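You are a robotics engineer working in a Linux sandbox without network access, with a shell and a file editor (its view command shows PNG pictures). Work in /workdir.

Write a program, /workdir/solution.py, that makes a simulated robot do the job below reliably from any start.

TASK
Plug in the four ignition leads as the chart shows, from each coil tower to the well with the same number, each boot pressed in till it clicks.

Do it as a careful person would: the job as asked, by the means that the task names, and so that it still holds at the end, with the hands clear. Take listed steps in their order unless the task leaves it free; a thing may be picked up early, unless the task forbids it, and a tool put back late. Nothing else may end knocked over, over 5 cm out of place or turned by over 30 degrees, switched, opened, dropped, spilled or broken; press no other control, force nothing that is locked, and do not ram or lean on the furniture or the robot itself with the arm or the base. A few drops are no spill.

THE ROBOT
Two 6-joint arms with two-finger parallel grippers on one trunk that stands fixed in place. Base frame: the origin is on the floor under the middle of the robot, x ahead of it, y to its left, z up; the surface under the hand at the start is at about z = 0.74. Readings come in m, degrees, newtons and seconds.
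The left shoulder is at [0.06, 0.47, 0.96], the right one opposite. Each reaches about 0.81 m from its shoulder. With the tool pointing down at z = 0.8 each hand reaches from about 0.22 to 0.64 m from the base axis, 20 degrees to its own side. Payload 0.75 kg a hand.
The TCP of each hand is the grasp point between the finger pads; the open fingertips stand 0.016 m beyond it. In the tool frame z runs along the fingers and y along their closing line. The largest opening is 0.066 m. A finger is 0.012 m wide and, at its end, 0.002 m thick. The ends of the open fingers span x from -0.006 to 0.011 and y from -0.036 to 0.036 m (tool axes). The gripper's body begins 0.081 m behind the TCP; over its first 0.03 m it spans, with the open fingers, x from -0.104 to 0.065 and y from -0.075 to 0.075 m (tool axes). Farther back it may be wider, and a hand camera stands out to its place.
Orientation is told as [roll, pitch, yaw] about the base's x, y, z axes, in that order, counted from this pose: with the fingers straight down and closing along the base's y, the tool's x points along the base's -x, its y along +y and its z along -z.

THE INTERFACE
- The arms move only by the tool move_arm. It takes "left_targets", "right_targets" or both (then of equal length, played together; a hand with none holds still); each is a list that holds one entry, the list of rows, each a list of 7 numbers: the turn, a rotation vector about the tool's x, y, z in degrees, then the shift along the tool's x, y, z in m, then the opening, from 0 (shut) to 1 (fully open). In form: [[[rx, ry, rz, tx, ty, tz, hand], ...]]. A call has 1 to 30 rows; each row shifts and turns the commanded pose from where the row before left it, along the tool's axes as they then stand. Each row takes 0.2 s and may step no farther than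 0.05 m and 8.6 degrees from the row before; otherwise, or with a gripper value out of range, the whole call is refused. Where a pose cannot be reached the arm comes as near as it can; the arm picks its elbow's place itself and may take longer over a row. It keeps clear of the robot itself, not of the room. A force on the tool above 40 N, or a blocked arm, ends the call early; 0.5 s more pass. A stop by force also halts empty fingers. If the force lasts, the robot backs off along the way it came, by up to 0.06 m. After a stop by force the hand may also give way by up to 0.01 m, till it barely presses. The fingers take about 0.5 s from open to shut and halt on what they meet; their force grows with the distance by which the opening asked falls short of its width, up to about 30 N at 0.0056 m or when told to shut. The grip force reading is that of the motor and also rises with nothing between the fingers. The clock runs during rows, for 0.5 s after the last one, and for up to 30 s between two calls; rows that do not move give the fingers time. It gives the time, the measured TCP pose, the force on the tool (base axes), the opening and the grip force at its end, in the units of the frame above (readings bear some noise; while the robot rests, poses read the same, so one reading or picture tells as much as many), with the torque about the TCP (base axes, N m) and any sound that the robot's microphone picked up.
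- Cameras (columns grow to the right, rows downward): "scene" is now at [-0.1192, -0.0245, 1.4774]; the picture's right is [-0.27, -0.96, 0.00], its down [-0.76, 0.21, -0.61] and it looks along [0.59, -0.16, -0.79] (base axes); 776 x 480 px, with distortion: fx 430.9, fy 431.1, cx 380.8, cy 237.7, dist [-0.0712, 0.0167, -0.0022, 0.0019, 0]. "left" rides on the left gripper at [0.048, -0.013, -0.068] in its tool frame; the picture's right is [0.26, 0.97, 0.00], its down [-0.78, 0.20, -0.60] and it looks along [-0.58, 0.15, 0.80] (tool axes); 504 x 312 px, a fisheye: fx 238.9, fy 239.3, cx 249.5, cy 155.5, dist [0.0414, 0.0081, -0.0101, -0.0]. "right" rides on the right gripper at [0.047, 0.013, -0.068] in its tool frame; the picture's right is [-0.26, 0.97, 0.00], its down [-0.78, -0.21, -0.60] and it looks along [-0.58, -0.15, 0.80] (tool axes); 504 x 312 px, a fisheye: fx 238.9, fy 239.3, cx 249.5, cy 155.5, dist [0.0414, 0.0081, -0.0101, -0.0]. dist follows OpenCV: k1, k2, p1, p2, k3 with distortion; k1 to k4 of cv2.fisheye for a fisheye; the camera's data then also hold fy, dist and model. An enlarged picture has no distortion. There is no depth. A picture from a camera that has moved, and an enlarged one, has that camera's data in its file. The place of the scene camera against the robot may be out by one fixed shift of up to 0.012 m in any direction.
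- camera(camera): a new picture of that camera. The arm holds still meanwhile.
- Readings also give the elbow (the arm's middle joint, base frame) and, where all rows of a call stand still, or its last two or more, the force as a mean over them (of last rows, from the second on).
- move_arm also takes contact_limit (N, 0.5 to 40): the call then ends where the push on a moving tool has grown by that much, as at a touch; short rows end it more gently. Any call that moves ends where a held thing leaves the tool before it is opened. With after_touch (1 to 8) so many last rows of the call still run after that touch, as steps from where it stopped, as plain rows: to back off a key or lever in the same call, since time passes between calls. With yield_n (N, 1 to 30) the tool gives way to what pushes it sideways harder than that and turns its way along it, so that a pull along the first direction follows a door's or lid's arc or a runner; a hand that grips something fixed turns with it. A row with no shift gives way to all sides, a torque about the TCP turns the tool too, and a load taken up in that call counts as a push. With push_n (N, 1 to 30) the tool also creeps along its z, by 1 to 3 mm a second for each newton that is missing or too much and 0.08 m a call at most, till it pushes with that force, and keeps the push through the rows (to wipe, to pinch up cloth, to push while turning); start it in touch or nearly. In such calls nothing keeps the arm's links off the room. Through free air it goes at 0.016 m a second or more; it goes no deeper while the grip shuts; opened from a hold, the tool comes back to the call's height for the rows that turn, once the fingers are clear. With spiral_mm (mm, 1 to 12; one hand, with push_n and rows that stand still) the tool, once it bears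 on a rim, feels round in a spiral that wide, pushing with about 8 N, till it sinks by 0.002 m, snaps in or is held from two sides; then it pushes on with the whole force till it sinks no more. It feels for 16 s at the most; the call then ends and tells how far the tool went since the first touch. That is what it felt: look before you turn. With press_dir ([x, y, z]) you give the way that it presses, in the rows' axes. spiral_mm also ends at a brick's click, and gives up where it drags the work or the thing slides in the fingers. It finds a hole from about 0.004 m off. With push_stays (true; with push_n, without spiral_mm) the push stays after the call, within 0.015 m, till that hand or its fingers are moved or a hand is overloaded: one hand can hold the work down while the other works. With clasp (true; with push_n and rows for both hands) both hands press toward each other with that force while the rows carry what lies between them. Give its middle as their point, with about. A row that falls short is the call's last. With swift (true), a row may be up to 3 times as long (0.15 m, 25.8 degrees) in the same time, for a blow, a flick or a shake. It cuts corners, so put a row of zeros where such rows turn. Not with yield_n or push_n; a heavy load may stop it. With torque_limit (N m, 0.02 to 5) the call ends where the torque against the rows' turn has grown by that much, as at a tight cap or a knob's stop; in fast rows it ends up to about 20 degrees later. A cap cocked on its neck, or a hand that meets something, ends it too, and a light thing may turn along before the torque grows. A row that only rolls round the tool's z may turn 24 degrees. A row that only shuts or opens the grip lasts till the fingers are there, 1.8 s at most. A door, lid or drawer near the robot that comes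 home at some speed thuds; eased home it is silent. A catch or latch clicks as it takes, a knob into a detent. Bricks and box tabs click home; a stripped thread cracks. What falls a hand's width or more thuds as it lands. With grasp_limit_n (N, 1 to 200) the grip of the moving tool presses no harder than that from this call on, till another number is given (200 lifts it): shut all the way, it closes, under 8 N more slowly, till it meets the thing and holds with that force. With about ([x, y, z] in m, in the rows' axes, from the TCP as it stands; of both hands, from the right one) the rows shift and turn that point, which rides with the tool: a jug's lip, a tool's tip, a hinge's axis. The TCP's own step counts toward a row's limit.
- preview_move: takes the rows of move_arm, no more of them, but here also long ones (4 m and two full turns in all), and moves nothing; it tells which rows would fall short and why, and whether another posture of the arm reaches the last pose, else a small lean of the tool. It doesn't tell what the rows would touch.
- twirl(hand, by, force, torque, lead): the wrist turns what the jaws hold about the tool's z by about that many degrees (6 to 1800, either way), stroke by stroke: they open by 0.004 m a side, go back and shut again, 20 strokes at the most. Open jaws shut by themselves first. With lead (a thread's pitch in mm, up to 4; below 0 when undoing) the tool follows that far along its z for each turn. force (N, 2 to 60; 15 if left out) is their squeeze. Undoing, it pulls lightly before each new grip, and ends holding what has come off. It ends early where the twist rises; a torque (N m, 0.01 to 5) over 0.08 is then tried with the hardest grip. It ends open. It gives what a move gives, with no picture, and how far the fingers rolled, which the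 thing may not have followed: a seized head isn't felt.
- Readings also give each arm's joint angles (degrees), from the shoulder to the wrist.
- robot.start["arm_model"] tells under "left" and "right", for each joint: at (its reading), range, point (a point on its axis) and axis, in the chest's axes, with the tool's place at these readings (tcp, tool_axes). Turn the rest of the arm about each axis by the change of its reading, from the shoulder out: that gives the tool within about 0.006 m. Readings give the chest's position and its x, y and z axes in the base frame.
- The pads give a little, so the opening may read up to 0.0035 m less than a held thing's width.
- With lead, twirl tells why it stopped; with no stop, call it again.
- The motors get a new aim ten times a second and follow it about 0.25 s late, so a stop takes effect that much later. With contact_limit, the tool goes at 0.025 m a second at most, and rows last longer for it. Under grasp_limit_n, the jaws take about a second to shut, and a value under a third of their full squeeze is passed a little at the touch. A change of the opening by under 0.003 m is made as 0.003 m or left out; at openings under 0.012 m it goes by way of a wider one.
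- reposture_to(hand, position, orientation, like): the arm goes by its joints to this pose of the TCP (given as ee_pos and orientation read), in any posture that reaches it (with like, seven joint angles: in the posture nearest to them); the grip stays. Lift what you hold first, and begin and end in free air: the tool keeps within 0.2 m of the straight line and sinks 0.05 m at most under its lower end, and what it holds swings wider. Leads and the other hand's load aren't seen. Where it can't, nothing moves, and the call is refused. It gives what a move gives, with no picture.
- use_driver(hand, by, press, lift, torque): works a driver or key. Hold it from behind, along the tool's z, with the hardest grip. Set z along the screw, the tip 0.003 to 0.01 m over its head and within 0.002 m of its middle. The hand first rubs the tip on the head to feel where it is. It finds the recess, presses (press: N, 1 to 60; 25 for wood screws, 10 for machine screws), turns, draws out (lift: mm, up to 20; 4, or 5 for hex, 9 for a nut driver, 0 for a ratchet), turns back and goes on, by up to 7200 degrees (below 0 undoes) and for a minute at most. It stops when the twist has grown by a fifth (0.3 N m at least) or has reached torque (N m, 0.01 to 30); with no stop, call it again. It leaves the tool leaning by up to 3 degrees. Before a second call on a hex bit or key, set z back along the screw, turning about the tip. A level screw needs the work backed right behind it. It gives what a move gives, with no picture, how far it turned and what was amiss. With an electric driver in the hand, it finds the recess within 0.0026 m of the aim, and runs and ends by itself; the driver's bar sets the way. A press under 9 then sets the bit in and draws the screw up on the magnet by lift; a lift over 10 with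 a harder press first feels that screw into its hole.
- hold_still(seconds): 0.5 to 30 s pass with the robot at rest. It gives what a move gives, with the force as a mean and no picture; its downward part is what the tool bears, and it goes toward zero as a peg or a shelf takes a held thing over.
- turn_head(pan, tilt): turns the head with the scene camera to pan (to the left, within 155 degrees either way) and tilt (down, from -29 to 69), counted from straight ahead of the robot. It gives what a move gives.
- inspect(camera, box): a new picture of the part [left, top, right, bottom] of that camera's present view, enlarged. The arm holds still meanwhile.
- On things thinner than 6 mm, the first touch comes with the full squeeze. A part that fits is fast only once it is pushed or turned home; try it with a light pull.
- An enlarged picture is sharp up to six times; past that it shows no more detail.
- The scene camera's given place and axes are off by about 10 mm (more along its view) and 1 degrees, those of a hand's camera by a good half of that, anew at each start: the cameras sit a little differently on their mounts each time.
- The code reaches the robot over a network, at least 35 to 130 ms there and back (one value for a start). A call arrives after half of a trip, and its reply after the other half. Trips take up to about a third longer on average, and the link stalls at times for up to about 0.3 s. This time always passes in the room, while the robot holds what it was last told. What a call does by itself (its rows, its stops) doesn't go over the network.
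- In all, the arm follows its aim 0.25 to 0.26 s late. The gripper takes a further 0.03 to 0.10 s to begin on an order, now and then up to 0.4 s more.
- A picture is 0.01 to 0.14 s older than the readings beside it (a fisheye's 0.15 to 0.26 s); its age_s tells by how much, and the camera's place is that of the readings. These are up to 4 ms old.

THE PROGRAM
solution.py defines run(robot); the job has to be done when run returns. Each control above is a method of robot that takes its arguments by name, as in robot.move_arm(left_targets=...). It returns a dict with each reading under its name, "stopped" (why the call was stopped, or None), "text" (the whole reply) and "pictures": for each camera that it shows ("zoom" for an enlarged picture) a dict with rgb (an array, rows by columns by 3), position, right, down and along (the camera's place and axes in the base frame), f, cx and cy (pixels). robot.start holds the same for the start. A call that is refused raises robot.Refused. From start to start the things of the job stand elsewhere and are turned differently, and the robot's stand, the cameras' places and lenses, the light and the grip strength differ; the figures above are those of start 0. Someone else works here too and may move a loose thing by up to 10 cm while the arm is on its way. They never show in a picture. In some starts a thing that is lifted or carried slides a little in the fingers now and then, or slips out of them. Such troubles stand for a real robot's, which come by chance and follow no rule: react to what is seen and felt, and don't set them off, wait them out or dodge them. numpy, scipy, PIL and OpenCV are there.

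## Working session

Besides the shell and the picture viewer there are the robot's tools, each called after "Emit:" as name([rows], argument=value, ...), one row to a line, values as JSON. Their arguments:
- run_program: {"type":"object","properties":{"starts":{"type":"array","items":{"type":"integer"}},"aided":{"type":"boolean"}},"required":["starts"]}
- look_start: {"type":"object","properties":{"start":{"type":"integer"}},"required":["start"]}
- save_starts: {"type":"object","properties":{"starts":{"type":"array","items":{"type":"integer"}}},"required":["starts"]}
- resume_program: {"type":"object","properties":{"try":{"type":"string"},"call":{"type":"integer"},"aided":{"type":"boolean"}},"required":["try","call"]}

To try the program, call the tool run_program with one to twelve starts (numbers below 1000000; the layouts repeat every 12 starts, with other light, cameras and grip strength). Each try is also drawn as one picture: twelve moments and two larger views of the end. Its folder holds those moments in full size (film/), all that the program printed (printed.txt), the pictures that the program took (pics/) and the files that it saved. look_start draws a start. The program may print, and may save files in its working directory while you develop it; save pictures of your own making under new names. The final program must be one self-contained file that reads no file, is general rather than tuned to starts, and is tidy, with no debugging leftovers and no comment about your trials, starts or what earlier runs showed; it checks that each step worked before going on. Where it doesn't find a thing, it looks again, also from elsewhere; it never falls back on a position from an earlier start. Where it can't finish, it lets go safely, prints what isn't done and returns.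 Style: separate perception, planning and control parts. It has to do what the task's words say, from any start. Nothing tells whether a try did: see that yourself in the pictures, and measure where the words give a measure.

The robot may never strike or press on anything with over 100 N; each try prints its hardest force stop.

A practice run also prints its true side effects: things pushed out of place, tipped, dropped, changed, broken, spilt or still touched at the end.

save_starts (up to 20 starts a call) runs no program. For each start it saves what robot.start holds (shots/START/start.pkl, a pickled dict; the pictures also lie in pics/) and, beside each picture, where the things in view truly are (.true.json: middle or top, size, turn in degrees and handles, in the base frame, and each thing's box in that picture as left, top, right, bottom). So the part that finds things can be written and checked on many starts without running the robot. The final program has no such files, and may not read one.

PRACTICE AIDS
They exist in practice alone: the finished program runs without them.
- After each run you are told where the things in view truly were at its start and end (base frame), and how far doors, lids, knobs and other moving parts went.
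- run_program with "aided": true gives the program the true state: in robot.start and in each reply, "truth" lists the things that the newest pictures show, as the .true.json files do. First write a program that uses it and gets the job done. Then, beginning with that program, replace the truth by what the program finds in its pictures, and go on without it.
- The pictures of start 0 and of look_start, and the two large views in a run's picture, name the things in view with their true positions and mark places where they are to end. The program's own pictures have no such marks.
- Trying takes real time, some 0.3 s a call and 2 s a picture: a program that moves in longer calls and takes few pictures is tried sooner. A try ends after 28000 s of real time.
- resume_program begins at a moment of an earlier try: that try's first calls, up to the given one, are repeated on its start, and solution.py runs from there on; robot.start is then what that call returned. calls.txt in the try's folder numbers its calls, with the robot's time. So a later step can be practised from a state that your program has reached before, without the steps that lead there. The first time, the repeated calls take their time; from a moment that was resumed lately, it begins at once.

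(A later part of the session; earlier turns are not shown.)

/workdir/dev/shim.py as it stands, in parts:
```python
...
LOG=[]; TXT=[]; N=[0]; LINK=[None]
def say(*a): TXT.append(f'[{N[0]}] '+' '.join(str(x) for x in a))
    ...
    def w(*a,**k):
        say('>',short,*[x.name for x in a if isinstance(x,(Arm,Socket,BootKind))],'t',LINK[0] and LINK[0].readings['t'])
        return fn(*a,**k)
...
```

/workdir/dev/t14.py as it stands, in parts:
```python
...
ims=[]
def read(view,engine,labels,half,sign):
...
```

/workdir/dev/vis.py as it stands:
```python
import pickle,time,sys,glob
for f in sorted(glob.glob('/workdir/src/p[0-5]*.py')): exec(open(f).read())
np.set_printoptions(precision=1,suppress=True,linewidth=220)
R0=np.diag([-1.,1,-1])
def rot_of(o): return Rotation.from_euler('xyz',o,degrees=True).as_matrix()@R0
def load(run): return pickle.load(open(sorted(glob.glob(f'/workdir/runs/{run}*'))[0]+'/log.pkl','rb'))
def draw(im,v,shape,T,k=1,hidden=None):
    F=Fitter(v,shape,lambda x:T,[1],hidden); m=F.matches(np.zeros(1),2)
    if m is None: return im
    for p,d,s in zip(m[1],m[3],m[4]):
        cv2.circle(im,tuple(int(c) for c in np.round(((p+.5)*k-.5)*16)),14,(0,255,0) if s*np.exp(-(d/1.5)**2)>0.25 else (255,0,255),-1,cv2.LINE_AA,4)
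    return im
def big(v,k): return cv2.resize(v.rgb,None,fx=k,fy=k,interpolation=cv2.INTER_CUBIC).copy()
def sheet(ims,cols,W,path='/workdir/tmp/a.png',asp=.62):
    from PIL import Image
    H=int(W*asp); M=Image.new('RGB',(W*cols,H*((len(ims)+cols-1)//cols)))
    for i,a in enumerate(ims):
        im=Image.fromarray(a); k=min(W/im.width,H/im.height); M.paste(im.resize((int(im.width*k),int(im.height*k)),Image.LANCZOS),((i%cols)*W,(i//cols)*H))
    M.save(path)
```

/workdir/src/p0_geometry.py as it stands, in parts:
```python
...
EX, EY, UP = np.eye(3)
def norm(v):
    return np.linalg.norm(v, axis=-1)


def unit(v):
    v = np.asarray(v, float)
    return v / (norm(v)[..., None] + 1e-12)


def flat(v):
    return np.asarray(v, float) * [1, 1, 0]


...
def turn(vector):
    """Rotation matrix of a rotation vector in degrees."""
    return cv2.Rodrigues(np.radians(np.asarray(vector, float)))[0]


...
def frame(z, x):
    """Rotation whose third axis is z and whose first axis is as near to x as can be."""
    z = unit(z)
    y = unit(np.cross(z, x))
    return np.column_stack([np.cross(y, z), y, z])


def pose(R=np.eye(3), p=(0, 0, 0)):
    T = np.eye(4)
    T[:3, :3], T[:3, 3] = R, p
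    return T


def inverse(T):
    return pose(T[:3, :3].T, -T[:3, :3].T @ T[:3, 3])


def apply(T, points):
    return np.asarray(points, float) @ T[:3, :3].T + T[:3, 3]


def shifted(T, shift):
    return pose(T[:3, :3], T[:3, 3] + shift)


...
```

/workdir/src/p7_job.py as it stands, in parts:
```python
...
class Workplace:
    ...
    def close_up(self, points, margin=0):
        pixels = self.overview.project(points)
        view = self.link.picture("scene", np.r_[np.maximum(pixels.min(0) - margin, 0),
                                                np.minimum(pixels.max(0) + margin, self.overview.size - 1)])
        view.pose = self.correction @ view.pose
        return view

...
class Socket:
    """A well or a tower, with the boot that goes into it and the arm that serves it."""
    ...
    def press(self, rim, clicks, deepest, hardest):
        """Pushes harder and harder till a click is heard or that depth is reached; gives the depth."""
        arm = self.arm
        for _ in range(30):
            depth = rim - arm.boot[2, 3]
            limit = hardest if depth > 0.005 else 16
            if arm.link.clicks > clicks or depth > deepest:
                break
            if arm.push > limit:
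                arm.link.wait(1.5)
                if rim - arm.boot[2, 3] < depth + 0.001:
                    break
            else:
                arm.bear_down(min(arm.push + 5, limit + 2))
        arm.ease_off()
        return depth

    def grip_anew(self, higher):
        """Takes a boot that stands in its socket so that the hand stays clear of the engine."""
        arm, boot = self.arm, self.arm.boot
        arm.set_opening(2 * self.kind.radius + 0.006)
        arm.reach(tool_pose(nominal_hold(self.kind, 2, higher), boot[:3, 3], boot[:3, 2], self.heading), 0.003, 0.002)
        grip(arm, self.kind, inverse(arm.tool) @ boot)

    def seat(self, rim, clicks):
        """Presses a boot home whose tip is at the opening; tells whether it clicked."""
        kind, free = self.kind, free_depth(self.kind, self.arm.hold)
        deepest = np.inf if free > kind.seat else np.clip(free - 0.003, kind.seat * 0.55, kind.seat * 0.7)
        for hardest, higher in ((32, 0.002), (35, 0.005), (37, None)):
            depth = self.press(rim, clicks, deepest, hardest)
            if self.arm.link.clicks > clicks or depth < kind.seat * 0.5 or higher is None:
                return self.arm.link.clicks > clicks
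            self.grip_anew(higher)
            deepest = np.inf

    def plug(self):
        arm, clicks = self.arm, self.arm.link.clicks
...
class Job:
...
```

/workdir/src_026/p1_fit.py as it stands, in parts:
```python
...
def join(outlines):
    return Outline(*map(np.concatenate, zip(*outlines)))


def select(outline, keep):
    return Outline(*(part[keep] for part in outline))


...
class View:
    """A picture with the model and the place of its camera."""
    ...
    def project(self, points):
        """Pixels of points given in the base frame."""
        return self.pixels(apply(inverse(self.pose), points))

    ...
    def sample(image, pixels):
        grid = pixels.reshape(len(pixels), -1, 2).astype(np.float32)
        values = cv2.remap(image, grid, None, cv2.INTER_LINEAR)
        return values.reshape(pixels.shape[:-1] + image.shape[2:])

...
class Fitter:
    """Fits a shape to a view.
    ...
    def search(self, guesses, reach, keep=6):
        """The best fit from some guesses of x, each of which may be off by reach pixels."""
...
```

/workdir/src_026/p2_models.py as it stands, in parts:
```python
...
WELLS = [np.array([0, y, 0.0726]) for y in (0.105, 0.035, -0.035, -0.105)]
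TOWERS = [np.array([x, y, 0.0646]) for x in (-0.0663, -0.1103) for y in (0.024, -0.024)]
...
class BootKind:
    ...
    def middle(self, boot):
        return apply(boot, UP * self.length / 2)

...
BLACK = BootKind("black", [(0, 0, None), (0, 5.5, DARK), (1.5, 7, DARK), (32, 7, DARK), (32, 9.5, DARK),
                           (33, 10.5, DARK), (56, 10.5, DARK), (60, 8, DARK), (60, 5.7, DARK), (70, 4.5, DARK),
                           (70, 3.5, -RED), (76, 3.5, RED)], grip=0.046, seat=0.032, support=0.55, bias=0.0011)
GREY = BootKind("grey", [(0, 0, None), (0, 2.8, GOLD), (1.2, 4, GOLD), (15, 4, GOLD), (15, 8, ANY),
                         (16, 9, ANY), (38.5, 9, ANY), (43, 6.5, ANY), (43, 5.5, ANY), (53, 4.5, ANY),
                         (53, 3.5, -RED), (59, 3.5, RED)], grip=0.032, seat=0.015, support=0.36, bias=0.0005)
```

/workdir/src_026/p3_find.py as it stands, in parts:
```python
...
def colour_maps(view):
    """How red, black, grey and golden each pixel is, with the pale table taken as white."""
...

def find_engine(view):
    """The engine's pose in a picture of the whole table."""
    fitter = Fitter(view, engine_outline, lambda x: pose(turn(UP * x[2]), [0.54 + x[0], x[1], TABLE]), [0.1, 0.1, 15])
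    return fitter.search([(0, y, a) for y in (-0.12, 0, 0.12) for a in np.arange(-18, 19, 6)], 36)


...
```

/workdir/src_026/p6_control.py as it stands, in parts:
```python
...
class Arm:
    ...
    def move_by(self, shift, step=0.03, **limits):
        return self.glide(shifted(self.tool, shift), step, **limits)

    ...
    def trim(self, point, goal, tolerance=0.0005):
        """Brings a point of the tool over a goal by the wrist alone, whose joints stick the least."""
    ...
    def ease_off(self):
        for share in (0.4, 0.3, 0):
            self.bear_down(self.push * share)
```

View /workdir/tmp/a.png

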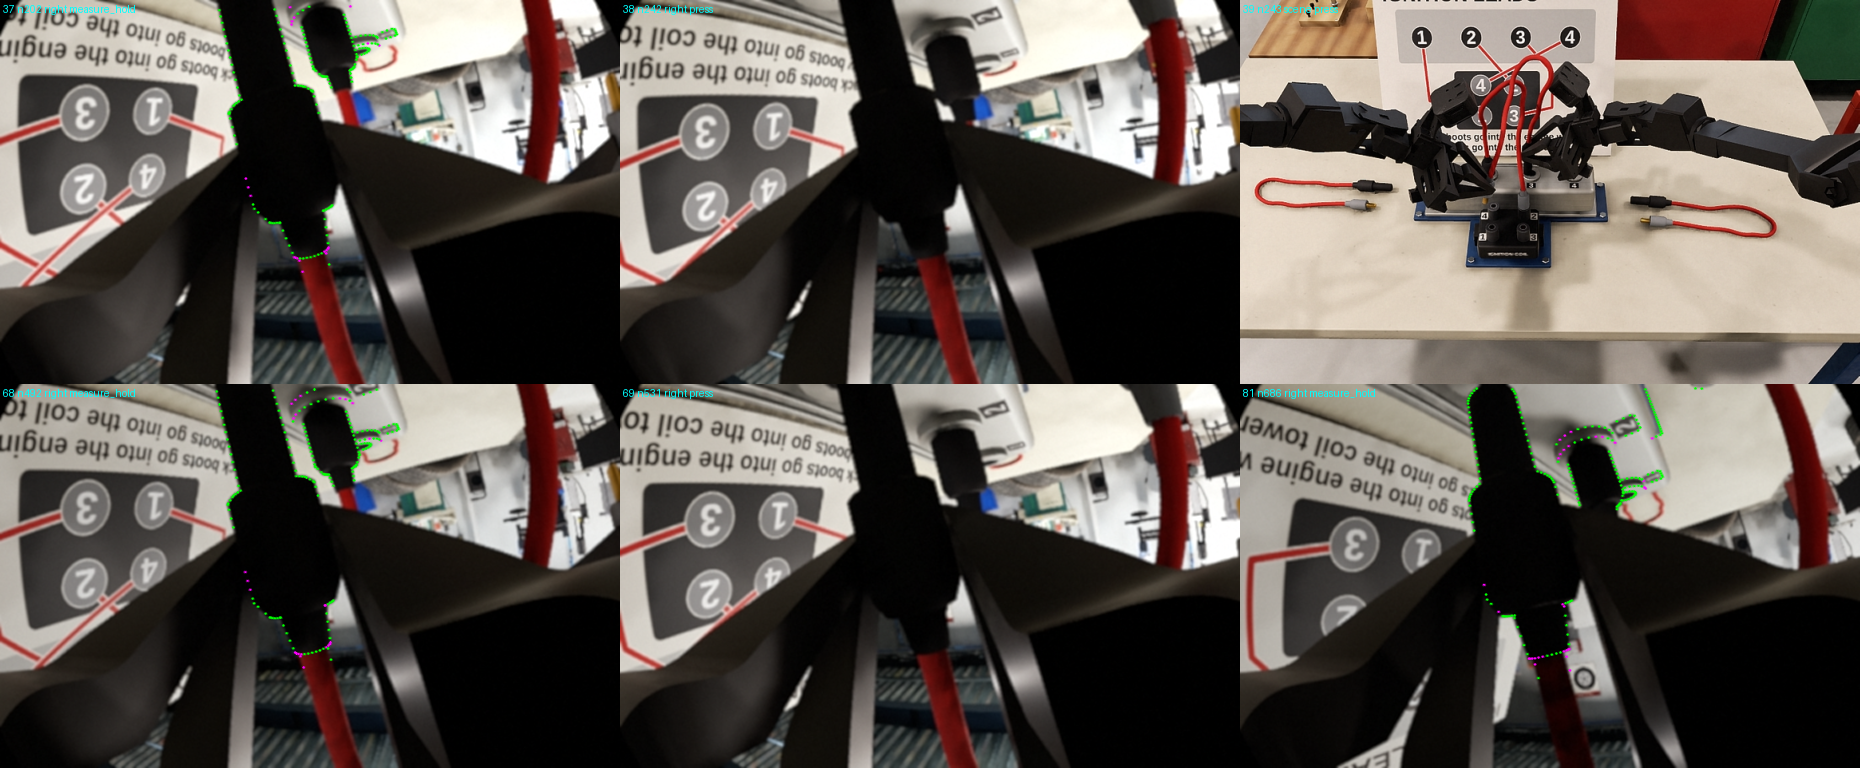

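```bash
cd /workdir && cat > dev/t16.py <<'E'
exec(open('/workdir/dev/vis.py').read())
from collections import defaultdict
S=defaultdict(list)
for run in sys.argv[1:]:
  for d in sorted(glob.glob(f'/workdir/runs/{run}*')):
    log=pickle.load(open(d+'/log.pkl','rb'))
    if not log[-1]['truth']: continue
    bl=np.array([t['centre'] for t in log[-1]['truth'] if t['name'].startswith('long') and t['tilt']<8 and t['centre'][2]<.82]); E=pose(p=[bl[:,0].mean(),(bl[:,1].max()+bl[:,1].min())/2,.74])
    per={}
    for i,e in enumerate(log):
        if e['tag']!='measure_hold': continue
        eng=[f for f in e['fits'] if f['who']=='fit_engine']; hb=[f for f in e['fits'] if f['who']=='held_boot']
        if not eng: continue
        eng=max(eng,key=lambda f:f['support']); hb=max(hb,key=lambda f:f['support']); kind={'black':BLACK,'grey':GREY}[e['holds'][e['cam']][0]]
        B=np.linalg.inv(eng['pose'])@hb['pose']; mid=kind.middle(B); tip=B[:3,3]
        k=int(np.argmin([norm(s-tip) for s in WELLS+TOWERS])); sock=(WELLS+TOWERS)[k]
        if norm(sock-tip)>.014: continue
        c=[t for t in e['truth'] if t['name'].startswith('long' if kind is BLACK else 'short')]
        t=min(c,key=lambda t:norm(apply(inverse(E),t['centre'])-mid)); tm=apply(inverse(E),t['centre'])
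        R=rot_of(e['last'][e['cam']+'_orientation']); h=unit(flat(R[:,2])); F=np.array([h,np.cross(UP,h),UP])
        per.setdefault(k,[]).append(F@(tm-mid)*1000)
    for k,v in per.items(): S[k].append((d.split('_')[-1][5:],np.mean(v,0),len(v)))
for k in sorted(S):
    a=np.array([x[1] for x in S[k]]); print(['W1','W2','W3','W4','T4','T2','T1','T3'][k],'mean',a.mean(0),'sd',a.std(0),' '.join(f"{n}:{v[0]:.1f},{v[1]:.1f}" for n,v,c in S[k]))
E
python3 dev/t16.py 024 025; python3 -c "
import pickle
l=pickle.load(open('/workdir/runs/025_start3/log.pkl','rb')); print(l[-1]['truth'][1])"
```

```text
W1 mean [ 1.3 -0.4  0.6] sd [0.4 0.3 0.4] 0:1.3,-0.4 1:1.6,-0.9 2:0.6,0.0 9:0.8,-0.4 10:1.8,-0.5 11:1.7,-0.2 3:1.1,-0.6 4:1.5,-0.7 5:1.1,0.2 6:1.1,-0.1 7:1.3,-0.8 8:2.0,-0.6
W2 mean [ 0.4 -0.2  0.8] sd [0.9 0.4 0.6] 0:-0.2,-0.2 1:-0.5,-0.6 2:0.9,0.1 9:-0.9,0.0 10:1.7,-0.0 11:-0.2,-1.3 3:0.8,0.1 4:1.9,0.3 5:0.2,-0.1 6:-0.6,-0.3 7:1.0,-0.0 8:0.6,0.1
W3 mean [1.7 0.2 1. ] sd [1.  0.5 0.5] 0:2.3,0.0 1:2.7,-0.0 2:2.3,-0.4 9:0.9,0.5 10:2.6,0.4 11:1.9,0.9 3:1.4,0.4 4:-0.6,-0.7 5:1.4,0.0 6:2.0,0.6 7:0.9,0.6 8:2.9,0.6
W4 mean [1.5 0.1 0.8] sd [0.5 0.4 0.5] 0:1.6,-0.4 1:1.2,0.1 2:2.1,-0.0 9:1.8,-0.3 10:1.8,0.3 11:1.6,1.3 3:0.6,0.0 4:1.3,-0.0 5:0.8,-0.2 6:2.1,0.2 7:1.3,-0.2 8:2.2,0.6
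T4 mean [0.6 0.6 1.3] sd [0.5 0.3 0.3] 0:1.0,1.0 1:-0.4,0.5 2:0.5,0.9 9:1.1,0.4 10:0.2,0.7 11:0.8,-0.1 3:0.2,0.7 4:0.0,0.4 5:0.8,0.6 6:1.2,1.1 7:0.1,0.4 8:1.4,0.9
T2 mean [ 0.4 -0.4  1.2] sd [0.6 0.4 0.8] 0:2.1,0.1 1:0.9,-0.1 2:0.5,-0.5 9:-0.1,-0.5 10:0.0,0.2 11:0.3,0.0 3:-0.5,-0.7 4:-0.3,-0.6 5:0.4,-1.2 6:0.8,-0.3 7:0.6,-0.7 8:0.3,0.1
T1 mean [0.7 0.2 1.4] sd [0.7 0.7 0.4] 0:0.7,0.4 1:0.7,0.4 2:1.1,0.2 9:1.4,-0.4 10:0.9,-0.2 11:-0.5,0.5 3:-0.7,0.3 4:0.3,2.0 5:0.7,0.1 6:1.0,0.6 7:1.0,-0.2 8:1.5,-0.8
T3 mean [-0.5  0.8  1.5] sd [0.5 0.3 0.6] 0:0.0,0.5 1:-0.1,1.1 2:-0.6,1.4 9:0.1,0.6 10:-0.1,0.5 11:-0.7,0.7 3:-0.9,0.1 4:-1.8,0.9 5:0.3,1.1 6:-0.6,0.8 7:-0.9,0.9 8:-0.4,0.6
{'name': 'long plug boot', 'centre': [0.513, -0.105, 0.817], 'size': [0.021, 0.021, 0.07], 'yaw': 150.0, 'tilt': 1, 'foot_top_z': [0.782, 0.852]}
```

```bash
cd /workdir && cat > dev/t17.py <<'E'
exec(open('/workdir/dev/vis.py').read())
log=load('026_start107'); ims=[]
for i,e in enumerate(log):
    if e['cam']=='scene' and e['tag']=='press' and 200<e['n']<720:
        a=e['pic']['rgb'][170:240,330:400]; ims.append(cv2.resize((255*(a/255)**0.6).astype(np.uint8),None,fx=5,fy=5,interpolation=cv2.INTER_CUBIC)); print(i,e['n'])
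sheet(ims,5,300,asp=1)
E
python3 dev/t17.py
```

```text
39 243
42 280
47 337
51 378
54 435
70 532
73 585
76 629
79 673
```

View /workdir/tmp/a.png

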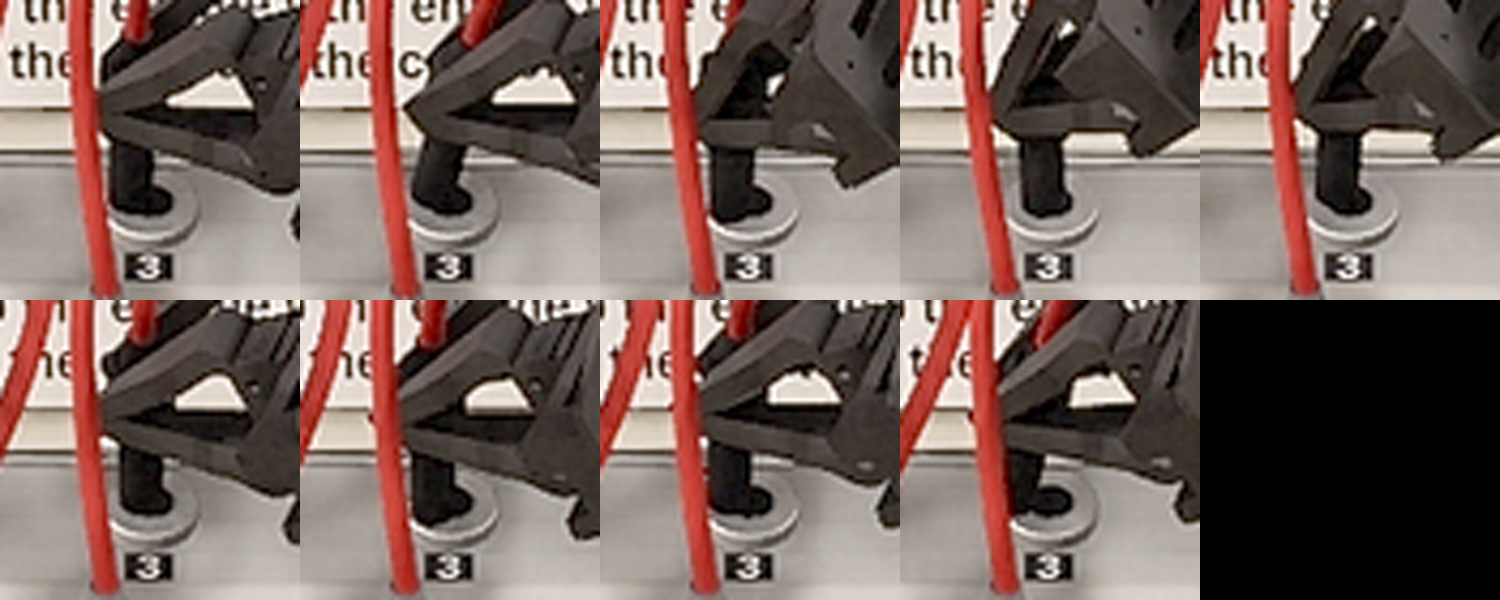

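```bash
cd /workdir && n=$(grep -n "> unplug" runs/023_start2/trace.txt | head -1 | cut -d: -f1); sed -n "$((n-8)),$((n+22))p" runs/023_start2/trace.txt | cut -c1-210; grep "press" runs/023_start2/trace.txt | cut -c1-200 | tail -4; head -3 runs/023_start2/calls.txt | cut -c1-300; python3 - <<'E'
import pickle,glob,numpy as np
# headings in use and sideways offsets of the scene view
for d in sorted(glob.glob('/workdir/runs/026_start10[0-3]')):
    log=pickle.load(open(d+'/log.pkl','rb'))
    from scipy.spatial.transform import Rotation as R
    out=[]
    for e in log:
        if e['tag']=='press' and e['cam']!='scene':
            M=R.from_euler('xyz',e['last'][e['cam']+'_orientation'],degrees=True).as_matrix()@np.diag([-1.,1,-1]); out.append(round(np.degrees(np.arctan2(M[1,2],M[0,2]))))
    print(d[-3:],out)
E
```

```text
[105] > plug tower 2 t 166.3
[108] #18 held_boot sup 0.54 cost -54 [-0.   4.  -0.6 -0.4  0.4 15.5]
[108]    hold [-14.1  -2.3   0.9] w 0.0106 POOR
[108] SETBACK the grey boot has slid in the fingers
[108] > recover well 2 t 169.7
[114] #20 held_boot sup 0.56 cost -55 [ 0.3 -0.1  0.2  0.5  0.5 11.3]
[114]    hold [-14.1  -2.8   1.1] w 0.0106 POOR
[114] > fit_lead well 2 tower 2 t 176.7
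[114] > unplug well 2 t 176.7
[119] #21 fit_engine sup 0.76 cost -113 [ -1.4  -0.4  -1.3 -12.    8.1   3.1]
[123] #22 fit_engine sup 0.70 cost -111 [ 1.8 -0.8  2.1  1.2  5.3  1.1]
[126] #23 fit_engine sup 0.56 cost -102 [-0.   0.2  0.2 -2.5 -2.2  1.5]
[128] > draw_out well 2 t 199.8
[139] move_arm ['stopped in row 1 (left hand): the arm was blocked; the commanded pose is now the measured one']
[151] SETBACK the black boot does not come out of well 2
[151] > recover well 2 t 223.1
[154] move_arm ['stopped in row 8 (left hand): the force on the tool passed its limit at 40 N (the readings are from after the stop); the commanded pose is now the measured one']
[154] SETBACK the left arm was held up on its way
[154]   travel left [ 42.  59.  53.  54.  19. -62.] err 83/3 right [ 22.  20. 101.  53.  41. -84.] err 9/1 2.3s
[154] > recover well 2 t 227.7
[157] move_arm ['stopped in row 7 (left hand): the force on the tool passed its limit at 42 N (the readings are from after the stop); the commanded pose is now the measured one']
[157] SETBACK the left arm was held up on its way
[157]   travel left [ 42.  58.  52.  47.  20. -55.] err 82/2 right [ 22.  20. 100.  52.  41. -83.] err 10/1 2.1s
[157] > put_down t 232.0
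[158] move_arm ['stopped in row 6 (left hand): the force on the tool passed its limit at 44 N (the readings are from after the stop); the commanded pose is now the measured one']
[158] SETBACK the left arm was held up on its way
[158]   travel left [ 42.  58.  52.  42.  21. -50.] err 151/1 right [ 22.  20. 100.  51.  43. -80.] err 71/1 1.8s
[158] Traceback (most recent call last):
  File "solution.py", line 1576, in run
    try: _run(robot)
         ~~~~^^^^^^^
[99]    press well 2 1:8 10:7/1 14:9/1 20:11/5 22:16/3 23:17/6 25:20/9 25:22/10 29:23/10 31:25/13* 33:18/6* 32:3/1* 32:4/3* drift [-2.7  3.1]
1 3.2 s move_arm
2 4.4 s turn_head
3 4.5 s camera
100 [-70, -69, 69, 68, -80, 68, 69, -75, -70, 8]
101 [-75, 71, 70, 68, 70, -85, -86, 69, 70, -80, -70, 10]
102 [-70, 72, 71, 72, -85, 71, -80, -71, -71, -71, 10, 10, 11]
103 [-71, -71, 76, 69, -83, 71, -78, -72, -72, 10]
```

```bash
cd /workdir && cat > dev/t18.py <<'E'
import sys,glob,re,numpy as np
rows=[]
for run in sys.argv[1:]:
  for d in sorted(glob.glob(f'/workdir/runs/{run}*')):
    st=None; cur=None
    for l in open(d+'/trace.txt'):
        m=re.match(r'\[(\d+)\] (.*)',l)
        if not m: continue
        t=m[2]
        if t.startswith('> fit_lead'): cur=dict(d=d.split('start')[1],lead=t.split()[3],pick=[],carry=[],plug=[]); rows.append(cur)
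        elif t.startswith('> pick'): st='pick'
        elif t.startswith('> carry'): st='carry'
        elif t.startswith('> plug tower'): st='plug'
        elif t.startswith(('> take_h','> plug well','> recover')): st=None
        elif t.strip().startswith('hold') and st: cur[st].append([float(x) for x in re.search(r'\[(.*)\]',t)[1].split()]+[float(t.split('w ')[1].split()[0])*1000])
rows=[r for r in rows if r['pick'] and r['carry'] and r['plug']]
A=np.array([[r['pick'][0][0],r['carry'][0][0],r['plug'][0][0],r['plug'][-1][0],r['pick'][0][3]] for r in rows])
np.set_printoptions(precision=1,suppress=True)
print(len(A),'pick,carry,first,last'); 
for q in (0,5,25,50,95): print(q,np.percentile(A[:,:4],q,axis=0),np.percentile(np.diff(A[:,:4],axis=1),q,axis=0))
for r,a in zip(rows,A):
    if a[3]<-11: print(r['d'],r['lead'],a,np.array(r['plug'])[:,0],np.array(r['pick'][0]),np.array(r['plug'][-1]))
for n in '1234': print(n,A[[r['lead']==n for r in rows]].mean(0))
E
python3 dev/t18.py 024 025 026
```

```text
94 pick,carry,first,last
0 [ -4.6 -14.8 -17.6 -17.6] [-15.  -11.6  -4.7]
5 [ -0.8  -8.8 -13.  -11.5] [-8.3 -8.  -2.2]
25 [-0.3 -4.  -8.1 -6.9] [-4.  -4.3 -0.3]
50 [ 0.1 -2.8 -5.2 -4.6] [-2.3 -2.5  0.7]
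95 [ 1.1  0.9 -0.7 -1.2] [0.4 0.2 4.2]
0 2 [ -0.6  -3.2 -14.8 -14.7  10.6] [-14.8 -16.8 -16.3 -14.9 -14.7] [-0.6 -2.7  1.5 10.6] [-14.7  -3.7   0.8  16.5]
1 4 [ -0.3  -8.4 -13.  -11.8  10.9] [-13.  -11.8 -11.8] [-0.3 -1.7  2.2 10.9] [-11.8  -2.2   1.1  16.5]
100 4 [  0.5  -1.3  -6.6 -11.3  11.3] [ -6.6  -6.7 -11.1 -11.3] [ 0.5 -1.5  2.  11.3] [-11.3  -1.8   1.1  16.6]
102 4 [  0.2 -14.8 -17.6 -17.6  11.2] [-17.6 -16.9 -17.6] [ 0.2 -0.1  1.8 11.2] [-17.6  -1.5   2.7  16.5]
102 1 [  0.4  -9.4 -16.2 -16.8  11.2] [-16.2 -14.1 -12.1 -15.8 -14.3 -16.8] [ 0.4  0.6  1.1 11.2] [-16.8  -0.2   1.7  16.5]
106 2 [  0.1 -13.9 -15.2 -15.3  11.1] [-15.2 -14.5 -15.3] [ 0.1 -0.3  1.  11.1] [-15.3  -1.6   2.4  16.6]
1 [-0.4 -3.5 -7.4 -6.6 11. ]
2 [ 0.  -3.2 -6.  -5.2 11. ]
3 [ 0.2 -2.3 -3.8 -3.7 11. ]
4 [ 0.6 -2.6 -6.6 -5.2 11. ]
```

```bash
cd /workdir && cat > dev/t17.py <<'E'
exec(open('/workdir/dev/vis.py').read())
ims=[]
for run,lo,hi,sock in (('026_start102',591,690,TOWERS[2]),('026_start104',87,200,TOWERS[1]),('026_start105',228,350,TOWERS[3]),('026_start105',545,700,WELLS[0]),('026_start106',47,100,WELLS[1])):
  log=load(run); eng=[f for f in log[1]['fits'] if f['who']=='fit_engine'][0]['pose']
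  for i,e in enumerate(log):
    if e['cam']=='scene' and e['tag']=='press' and lo<e['n']<hi:
        v=View(e['pic']); c=v.project(apply(eng,sock+UP*0.01)).astype(int)
        a=e['pic']['rgb'][c[1]-30:c[1]+30,c[0]-30:c[0]+30]; ims.append(cv2.resize((255*(a/255)**0.7).astype(np.uint8),None,fx=5,fy=5,interpolation=cv2.INTER_CUBIC)); print(run,i,e['n'])
sheet(ims,5,280,asp=1)
E
python3 dev/t17.py
```

```text
026_start102 87 637
026_start102 91 675
026_start104 22 119
026_start104 25 174
026_start105 41 284
026_start105 44 333
026_start105 82 581
026_start105 85 641
026_start105 88 677
026_start106 18 89
```

View /workdir/tmp/a.png

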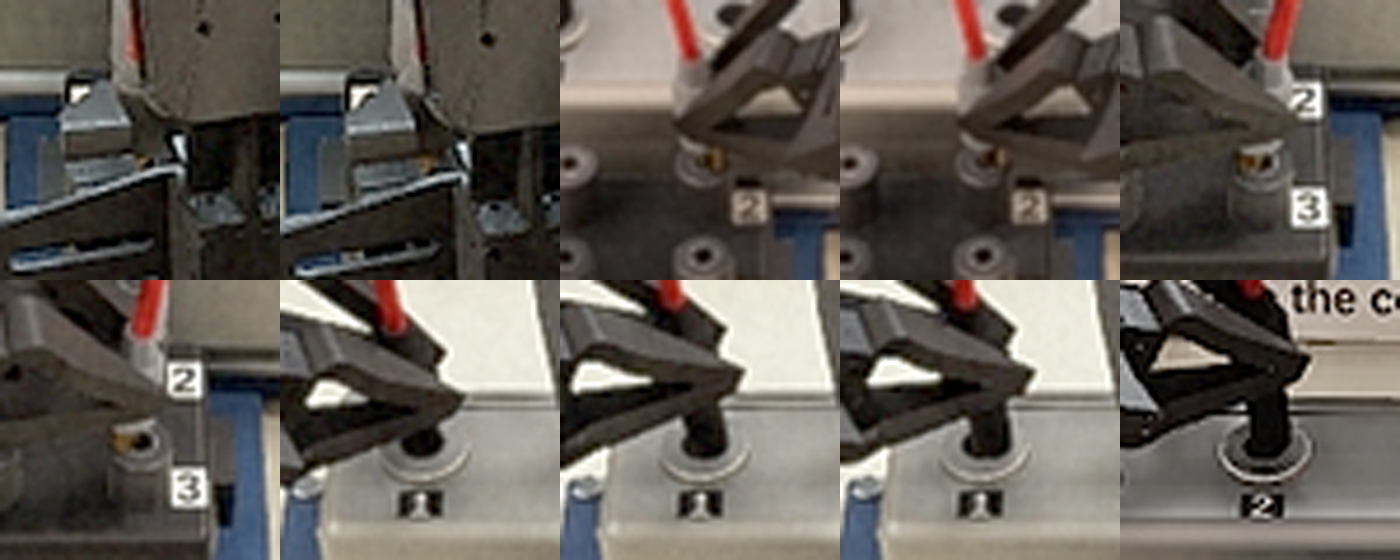

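```bash
cd /workdir && grep "press" runs/026_start105/trace.txt | tail -5 | cut -c1-200; echo; grep -h "press" runs/02[456]*/trace.txt | grep -v '\*' | cut -c1-150 | awk '{print}' | sed 's/^\[[0-9]*\] *press //' | awk 'NF<14' | head -50
```

```text
[579]    press well 1 -1:9 -1:13/1 -1:19/1 10:2/3 10:-2/6 10:-1/1 drift [-0.3  4.6]
[639]    press well 1 -1:9 -1:15/2 -0:18/1 -1:7/1 -1:3/1 -1:-0/0 drift [ 0.1 -0.2]
[675]    press well 1 -1:7 -1:12/1 -1:14/4 -1:19/1 -1:8/2 -1:4/0 -1:0/2 drift [-0.5  0.8]
[724]    press well 1 6:2 11:3/3 13:7/3 16:8/7 17:13/2 18:16/6 18:17/6 20:19/8 23:20/8 25:21/10 28:22/10 31:24/9* 31:16/4* 30:4/4* 30:2/1* drift [0.3 0.8]
[771]    press tower 1 2:8 2:13/6 10:11/4 11:17/4 12:18/7 15:21/4* 15:10/1* 15:3/3* 15:-1/1* drift [-0.9 -1.1]

well 3 -0:7 -0:12/1 -0:16/2 -0:8/2 -0:3/5 -0:-0/1 drift [-0.3 -0.1]
well 3 0:9 0:12/2 0:17/1 0:9/1 0:2/1 -1:-0/1 drift [0.3 0.1]
well 4 0:11 0:16/1 0:19/2 0:9/1 -0:2/1 -0:0/0 drift [0.2 0.3]
well 4 -0:7 -0:13/2 -0:18/1 -0:8/1 -0:1/1 -0:-0/1 drift [0.4 0.5]
well 3 -0:8 -0:12/1 -0:16/1 -0:8/2 -0:4/0 -0:0/1 drift [-0.1 -0.2]
well 3 -0:8 -0:13/1 -0:18/3 -0:8/1 -0:2/0 -1:1/2 drift [-0.8  0.8]
well 4 -1:7 -1:12/2 -1:16/2 -1:8/1 -1:0/0 -1:2/1 drift [-0.4 -0.5]
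well 4 -0:8 -0:13/1 -0:18/1 -0:8/1 -0:2/2 -1:0/2 drift [-1.   0.5]
well 3 1:7 1:12/2 1:16/1 1:19/2 1:10/1 0:1/1 1:2/0 drift [-0.  -0.1]
well 3 -0:5 0:11/3 0:17/4 -0:7/3 -0:4/2 -1:-0/1 drift [-1.1  1.5]
well 4 -1:11 -1:15/1 -0:20/1 -1:7/1 -1:3/1 -1:1/2 drift [-1.2 -0.1]
well 4 -1:6 -1:10/2 -1:16/2 -1:8/0 -1:1/1 -1:0/1 drift [-1.6  3.7]
well 4 7:2 11:4/4 16:6/4 18:8/5 18:5/1 18:2/1 18:-0/1 drift [-0.8 -1.6]
well 3 -0:10 -0:13/2 0:18/3 -0:6/2 -0:5/2 -1:0/1 drift [-0.4  0.6]
tower 1 1:7 1:12/1 1:17/1 1:8/1 1:3/1 -0:-0/1 drift [ 0.4 -0.5]
tower 1 0:10 0:16/1 0:17/1 0:8/3 0:2/1 0:-0/2 drift [0.8 0.5]
tower 3 0:10 0:12/5 0:17/3 0:7/1 0:1/1 -0:0/2 drift [-0.1 -0.6]
tower 3 0:8 0:13/3 0:16/3 0:18/2 0:8/1 0:4/1 -2:-1/1 drift [ 0.7 -1.4]
well 3 -1:10 -1:15/1 -1:18/3 -1:7/1 -1:3/0 -1:0/0 drift [ 0.2 -0.3]
well 3 1:19 1:8/4 1:2/1 1:1/1 drift [ 6.4 -7.3]
well 3 -1:8 -1:15/2 -1:17/2 -1:9/1 -1:3/1 -1:1/1 drift [-0.8 -0.3]
well 3 -1:9 -1:13/3 -1:19/2 -1:8/0 -3:1/1 -3:0/0 drift [0.4 1.1]
well 4 0:23 0:9/3 -0:3/3 -1:-0/1 drift [ 4.4 -4.8]
well 1 -1:8 -1:11/4 -1:14/1 -1:18/1 -0:9/1 -1:1/1 -1:0/0 drift [-0.5 -0.5]
well 3 -1:8 -1:14/3 -1:18/1 -1:10/5 -1:2/1 -1:1/1 drift [0.7 0. ]
well 1 -0:10 -0:15/4 -0:18/1 -0:8/1 -1:3/1 -1:1/1 drift [0. 0.]
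well 2 8:2 11:5/1 19:8/2 20:13/3 25:14/5 25:9/2 25:3/1 25:-0/1 drift [-1.9  3.5]
well 3 -1:8 -1:13/0 -1:17/1 -1:8/1 -1:2/2 -1:2/1 drift [-0.1 -0.6]
well 1 -1:10 -1:14/2 -1:18/3 -1:8/1 -1:4/1 -2:-1/0 drift [ 0.5 -1.8]
tower 1 -0:8 -0:12/1 0:16/2 0:18/2 -0:8/1 -0:2/1 -1:0/2 drift [0.5 0.5]
tower 1 0:9 0:15/2 0:18/2 0:8/1 -0:0/0 -0:1/1 drift [ 2.1 -0.9]
well 2 2:10 10:9/0 10:15/2 21:10/5 25:12/7 25:6/5 26:2/2 26:1/2 drift [-2.3  4.9]
tower 2 -1:10 -1:14/3 -1:18/2 -1:6/1 -1:4/1 -1:-1/1 drift [0.3 0.4]
tower 2 0:8 0:13/2 0:17/0 0:8/1 0:2/1 0:2/1 drift [0.2 0.2]
well 1 -0:9 -0:15/2 -0:19/1 -0:8/0 -0:2/2 -0:-1/1 drift [ 0.1 -0.2]
tower 3 -0:10 -0:15/2 -0:17/1 -0:7/2 -1:1/1 -1:3/2 drift [ 0.6 -0.1]
tower 3 -0:9 -0:13/3 -0:17/3 -0:8/1 -0:5/2 -1:-2/2 drift [0.4 0.1]
well 1 -1:9 -1:13/1 -1:19/1 10:2/3 10:-2/6 10:-1/1 drift [-0.3  4.6]
well 1 -1:9 -1:15/2 -0:18/1 -1:7/1 -1:3/1 -1:-0/0 drift [ 0.1 -0.2]
well 1 -1:7 -1:12/1 -1:14/4 -1:19/1 -1:8/2 -1:4/0 -1:0/2 drift [-0.5  0.8]
well 2 -0:7 -0:14/1 -0:18/3 -0:10/0 -1:1/1 -1:2/0 drift [-0.1 -0.5]
well 3 -2:8 -1:15/1 -1:17/2 -1:6/1 -2:4/3 -2:-0/0 drift [0.1 0.6]
well 3 -1:8 -1:14/1 -1:18/1 -1:10/1 -1:3/3 -1:-0/1 drift [-0.5 -1.3]
well 3 -2:8 -2:12/2 -2:15/1 -2:17/2 -2:6/2 -3:1/1 -3:1/2 drift [-1.9  0.1]
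well 3 -1:9 -1:12/1 -1:14/2 -1:19/4 -1:6/2 -1:2/7 -1:2/2 drift [0.4 0.2]
well 3 -0:7 -0:12/1 0:18/0 -0:6/2 -0:4/2 -1:1/0 drift [-0.2  0.2]
well 3 -1:7 -1:13/1 -1:19/2 -1:10/1 -1:2/1 -1:2/1 drift [ 0.1 -0.7]
well 3 -1:11 -1:15/5 -1:16/2 -0:18/2 -1:9/2 -1:5/1 -1:-0/1 drift [-0.6 -1.1]
well 3 -2:5 -2:10/1 -2:15/1 -2:18/2 -2:9/0 -2:2/3 -3:1/0 drift [-0.4  0.9]
well 3 -3:7 -3:12/1 -3:16/1 -3:6/2 -3:4/1 -4:-1/0 drift [0.1 1.4]
```

```bash
cd /workdir && python3 - <<'E'
p='src/p3_find.py'; s=open(p).read()
s=s.replace('''def find_engine(view):''','''def tip_offset(view, kind, boot):
    """How far to the picture's right a held boot's tip is seen from where it is expected; or None."""
    right, down = view.pose[:3, :2].T
    cables = cv2.dilate(colour_maps(view)["red"], np.ones((7, 7)))
    boot = pose(frame(boot[:3, 2], right), boot[:3, 3])

    def lower_end(eye):
        outline = kind.outline(eye)
        return select(outline, outline.point[:, 2] < kind.grip - 0.016)

    fitter = Fitter(view, lower_end, lambda x: shifted(boot, right * x[0] + down * x[1]) @ pose(turn(EY * x[2])),
                    [0.003, 0.001, 1.5], lambda points: view.sample(cables, view.project(points))[:, ...] > 0.5)
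    fit = fitter.search([np.zeros(3)], int(0.007 * view.focal[0] / norm(boot[:3, 3] - view.pose[:3, 3])))
    return fit.x[0] if fit.support > 0.4 else None


def find_engine(view):''').replace('[:, ...] > 0.5',' > 0.5')
open(p,'w').write(s)
p='src/p7_job.py'; s=open(p).read()
s=s.replace('''        arm.ease_off()
        return depth
''','''        arm.ease_off()
        return rim - arm.boot[2, 3]
''')
s=s.replace('''            depth = self.press(rim, clicks, deepest, hardest)
            if self.arm.link.clicks > clicks or depth < kind.seat * 0.5 or higher is None:
                return self.arm.link.clicks > clicks
            self.grip_anew(higher)
            deepest = np.inf
''','''            depth = self.press(rim, clicks, deepest, hardest)
            if self.arm.link.clicks > clicks or depth < 0.004 or higher is None:
                return self.arm.link.clicks > clicks
            if depth > kind.seat * 0.5:
                self.grip_anew(higher)
                deepest = np.inf
''')
open(p,'w').write(s)
E
cp dev/extra.py dev/extra_base.py
cat >> dev/extra.py <<'E'
# --- data: scene view of the tip
def look_tip(self,tag):
    a=self.arm; w=self.workplace; boot=w.engine@inverse(self._eng)@a.boot
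    v=w.close_up([apply(w.engine,self.place)],40); off=tip_offset(v,self.kind,boot)
    LOG[-1].update(tag='tip_'+tag,boot=boot,engine=w.engine,vpose=v.pose,heading=self.heading,kind=self.kind.name,place=self.place,name=self.name)
    say('   tip',tag,self.name,'ahead err',None if off is None else round(off*1000/(self.heading@v.pose[:3,0]),1),'est',(boot[:3,3]-apply(w.engine,self.place))*1000)
_lu=Socket.line_up
def line_up(self,e): self._eng=_lu(self,e); look_tip(self,'hover'); return self._eng
Socket.line_up=line_up
def enter(self, aim):
    arm = self.arm; seen=False
    for _ in range(20):
        if -0.001 < arm.boot[2, 3] - aim[2] < 0.006:
            arm.trim(arm.hold[:3, 3], aim)
        if not seen and arm.boot[2,3]-aim[2]<0.003: seen=True; look_tip(self,'low')
        arm.move_by(UP * -0.002, 0.001)
        if arm.boot[2, 3] < aim[2] - 0.003 or arm.push > 7:
            return
Socket.enter=enter
# --- force: black first for wells 3 and 1
_pl=Job.pick_lead; _lb=lying_boots; FORCE=[None]
def lying_boots(view,kind,*a,**k): return [] if FORCE[0] and kind is not FORCE[0] else _lb(view,kind,*a,**k)
def pick_lead(self,well,tower):
    FORCE[0]=BLACK if well.name in('well 3','well 2') and not self.missed else None
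    try: _pl(self,well,tower)
    finally: FORCE[0]=None
Job.pick_lead=pick_lead
E
bash dev/build.sh && python3 - <<'E'
exec(open('/workdir/dev/vis.py').read())
# offline smoke test of tip_offset on the miss pictures
log=load('026_start107'); eng=[f for f in log[1]['fits'] if f['who']=='fit_engine'][0]['pose']
for i in (39,42,47,51,54,70,73,76,79):
    v=View(log[i]['pic']); o=tip_offset(v,BLACK,eng@pose(p=WELLS[2])); print(i,o and round(o*1000,1))
E
```

```text
39 -5.9
42 -2.6
47 -5.5
51 -2.2
54 -3.3
70 -2.4
73 -4.9
76 None
79 -0.3
```

Emit:
run_program(starts=[107,102,105,104,6], aided=true)

```text
start 107: the program ran to its end; ended at 1025 s after 656 calls; force stops 0; side effects: none; picture: runs/027_start107/film.png
truly, at the start (base frame, m): ignition lead middle [0.582, 0.423, 0.745]; long plug boot middle [0.594, 0.298, 0.75], turned -6.0 degrees; short coil boot middle [0.551, 0.31, 0.749], turned 3.0 degrees; ignition lead middle [0.419, 0.321, 0.745]; long plug boot middle [0.457, 0.201, 0.75], turned 6.0 degrees; short coil boot middle [0.413, 0.204, 0.749], turned 16.0 degrees; ignition lead middle [0.402, -0.22, 0.745]; long plug boot middle [0.422, -0.096, 0.75], turned 0.0 degrees; short coil boot middle [0.378, -0.105, 0.749], turned 9.0 degrees; ignition lead middle [0.527, -0.312, 0.745]; long plug boot middle [0.561, -0.191, 0.75], turned -7.0 degrees; short coil boot middle [0.516, -0.195, 0.749], turned 2.0 degrees
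truly, at the end (base frame, m): ignition lead middle [0.582, 0.423, 0.745]; long plug boot middle [0.594, 0.298, 0.75], turned -6.0 degrees; short coil boot middle [0.551, 0.31, 0.749], turned 3.0 degrees; ignition lead middle [0.534, 0.01, 0.931]; long plug boot middle [0.563, -0.055, 0.817], turned 140.0 degrees; short coil boot middle [0.497, 0.074, 0.818], turned 116.0 degrees; ignition lead middle [0.501, 0.023, 0.925]; long plug boot middle [0.563, 0.015, 0.817], turned 64.0 degrees; short coil boot middle [0.453, 0.026, 0.818], turned 84.0 degrees; ignition lead middle [0.509, 0.114, 0.933]; long plug boot middle [0.563, 0.155, 0.818], turned 29.0 degrees; short coil boot middle [0.454, 0.074, 0.818], turned 4.0 degrees
lead for well 2: the hanging grey boot is not seen
lead for well 2: the hanging grey boot is not seen
lead for well 2: the hanging grey boot is not seen
lead for well 2: the hanging grey boot is not seen
lead for well 2: the hanging grey boot is not seen
lead for well 2: the hanging grey boot is not seen
lead for well 2: the hanging grey boot is not seen
lead for well 2: the hanging grey boot is not seen
not done: no boot has clicked into well 2, tower 2
plugged 6

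start 102: the program ran to its end; ended at 830 s after 591 calls; force stops 0; side effects: none; picture: runs/027_start102/film.png
truly, at the start (base frame, m): ignition lead middle [0.549, 0.305, 0.745]; long plug boot middle [0.587, 0.185, 0.75], turned 6.0 degrees; short coil boot middle [0.543, 0.188, 0.749], turned 16.0 degrees; ignition lead middle [0.417, 0.215, 0.745]; long plug boot middle [0.427, 0.089, 0.75], turned -7.0 degrees; short coil boot middle [0.384, 0.102, 0.749], turned 3.0 degrees; ignition lead middle [0.317, -0.33, 0.745]; long plug boot middle [0.36, -0.211, 0.75], turned -11.0 degrees; short coil boot middle [0.315, -0.212, 0.749], turned -2.0 degrees; ignition lead middle [0.549, -0.439, 0.745]; long plug boot middle [0.501, -0.322, 0.75], turned 31.0 degrees; short coil boot middle [0.469, -0.353, 0.749], turned 40.0 degrees
truly, at the end (base frame, m): ignition lead middle [0.486, -0.087, 0.931]; long plug boot middle [0.513, -0.155, 0.817], turned 137.0 degrees; short coil boot middle [0.447, -0.026, 0.818], turned 91.0 degrees; ignition lead middle [0.478, -0.058, 0.929]; long plug boot middle [0.513, -0.015, 0.817], turned 101.0 degrees; short coil boot middle [0.447, -0.074, 0.818], turned 82.0 degrees; ignition lead middle [0.452, -0.077, 0.925]; long plug boot middle [0.513, -0.085, 0.817], turned 82.0 degrees; short coil boot middle [0.403, -0.074, 0.818], turned 84.0 degrees; ignition lead middle [0.458, 0.015, 0.931]; long plug boot middle [0.513, 0.055, 0.817], turned 47.0 degrees; short coil boot middle [0.403, -0.026, 0.818], turned 23.0 degrees
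all four leads are plugged in
plugged 8

start 105: the program ran to its end; ended at 838 s after 624 calls; force stops 0; side effects: none; picture: runs/027_start105/film.png
truly, at the start (base frame, m): ignition lead middle [0.511, 0.388, 0.745]; long plug boot middle [0.55, 0.268, 0.75], turned 6.0 degrees; short coil boot middle [0.505, 0.27, 0.749], turned 16.0 degrees; ignition lead middle [0.406, 0.285, 0.745]; long plug boot middle [0.387, 0.161, 0.75], turned -21.0 degrees; short coil boot middle [0.348, 0.183, 0.749], turned -11.0 degrees; ignition lead middle [0.351, -0.299, 0.745]; long plug boot middle [0.406, -0.185, 0.75], turned -17.0 degrees; short coil boot middle [0.362, -0.182, 0.749], turned -8.0 degrees; ignition lead middle [0.527, -0.385, 0.745]; long plug boot middle [0.508, -0.26, 0.75], turned 17.0 degrees; short coil boot middle [0.47, -0.283, 0.749], turned 27.0 degrees; ignition chart middle [0.775, -0.043, 0.873], turned -109.0 degrees
truly, at the end (base frame, m): ignition lead middle [0.487, -0.037, 0.931]; long plug boot middle [0.513, -0.105, 0.817], turned 139.0 degrees; short coil boot middle [0.447, 0.024, 0.818], turned 96.0 degrees; ignition lead middle [0.478, -0.008, 0.929]; long plug boot middle [0.513, 0.035, 0.817], turned 104.0 degrees; short coil boot middle [0.447, -0.024, 0.818], turned 88.0 degrees; ignition lead middle [0.453, -0.027, 0.925]; long plug boot middle [0.513, -0.035, 0.817], turned 70.0 degrees; short coil boot middle [0.404, -0.024, 0.818], turned 84.0 degrees; ignition lead middle [0.457, 0.066, 0.932]; long plug boot middle [0.513, 0.105, 0.819], turned 43.0 degrees; short coil boot middle [0.403, 0.024, 0.818], turned 20.0 degrees
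all four leads are plugged in
plugged 8

start 104: the program ran to its end; ended at 1048 s after 680 calls; force stops 0; side effects: none; picture: runs/027_start104/film.png
truly, at the start (base frame, m): ignition lead middle [0.533, 0.424, 0.745]; long plug boot middle [0.599, 0.317, 0.75], turned 20.0 degrees; short coil boot middle [0.555, 0.309, 0.749], turned 29.0 degrees; ignition lead middle [0.391, 0.333, 0.745]; long plug boot middle [0.438, 0.216, 0.75], turned 10.0 degrees; short coil boot middle [0.393, 0.215, 0.749], turned 20.0 degrees; ignition lead middle [0.413, -0.215, 0.745]; long plug boot middle [0.434, -0.091, 0.75], turned -1.0 degrees; short coil boot middle [0.39, -0.1, 0.749], turned 9.0 degrees; ignition lead middle [0.533, -0.354, 0.745]; long plug boot middle [0.559, -0.231, 0.75], turned -3.0 degrees; short coil boot middle [0.515, -0.238, 0.749], turned 6.0 degrees
truly, at the end (base frame, m): ignition lead middle [0.537, 0.014, 0.931]; long plug boot middle [0.563, -0.055, 0.817], turned 146.0 degrees; short coil boot middle [0.497, 0.074, 0.818], turned 117.0 degrees; ignition lead middle [0.528, 0.043, 0.929]; long plug boot middle [0.563, 0.085, 0.817], turned 108.0 degrees; short coil boot middle [0.497, 0.026, 0.818], turned 88.0 degrees; ignition lead middle [0.508, 0.115, 0.932]; long plug boot middle [0.563, 0.155, 0.817], turned 29.0 degrees; short coil boot middle [0.453, 0.074, 0.818], turned 0.0 degrees; ignition lead middle [0.533, -0.354, 0.745]; long plug boot middle [0.559, -0.231, 0.75], turned -1.0 degrees; short coil boot middle [0.515, -0.238, 0.749], turned -1.0 degrees
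lead for well 3: the hanging grey boot is not seen
lead for well 3: the hanging grey boot is not seen
lead for well 3: the hanging grey boot is not seen
lead for well 3: the hanging grey boot is not seen
lead for well 3: the hanging grey boot is not seen
lead for well 3: the hanging grey boot is not seen
lead for well 3: the hanging grey boot is not seen
lead for well 3: the hanging grey boot is not seen
not done: no boot has clicked into well 3, tower 3
plugged 6

start 6: the program ran to its end; ended at 1056 s after 738 calls; force stops 0; side effects: none; picture: runs/027_start6/film.png
truly, at the start (base frame, m): ignition lead middle [0.549, 0.305, 0.745]; long plug boot middle [0.587, 0.185, 0.75], turned 6.0 degrees; short coil boot middle [0.543, 0.188, 0.749], turned 16.0 degrees; ignition lead middle [0.417, 0.215, 0.745]; long plug boot middle [0.427, 0.089, 0.75], turned -7.0 degrees; short coil boot middle [0.384, 0.102, 0.749], turned 3.0 degrees; ignition lead middle [0.317, -0.33, 0.745]; long plug boot middle [0.36, -0.211, 0.75], turned -11.0 degrees; short coil boot middle [0.315, -0.212, 0.749], turned -2.0 degrees; ignition lead middle [0.549, -0.439, 0.745]; long plug boot middle [0.501, -0.322, 0.75], turned 31.0 degrees; short coil boot middle [0.469, -0.353, 0.749], turned 40.0 degrees
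truly, at the end (base frame, m): ignition lead middle [0.487, -0.087, 0.931]; long plug boot middle [0.513, -0.155, 0.817], turned 149.0 degrees; short coil boot middle [0.447, -0.026, 0.818], turned 108.0 degrees; ignition lead middle [0.478, -0.057, 0.929]; long plug boot middle [0.513, -0.015, 0.817], turned 99.0 degrees; short coil boot middle [0.447, -0.074, 0.818], turned 84.0 degrees; ignition lead middle [0.452, -0.078, 0.925]; long plug boot middle [0.513, -0.085, 0.818], turned 64.0 degrees; short coil boot middle [0.403, -0.074, 0.818], turned 79.0 degrees; ignition lead middle [0.459, 0.015, 0.932]; long plug boot middle [0.513, 0.055, 0.817], turned 36.0 degrees; short coil boot middle [0.403, -0.026, 0.818], turned 22.0 degrees
lead for well 3: the hanging grey boot is not seen
lead for well 3: the hanging grey boot is not seen
all four leads are plugged in
plugged 8
```

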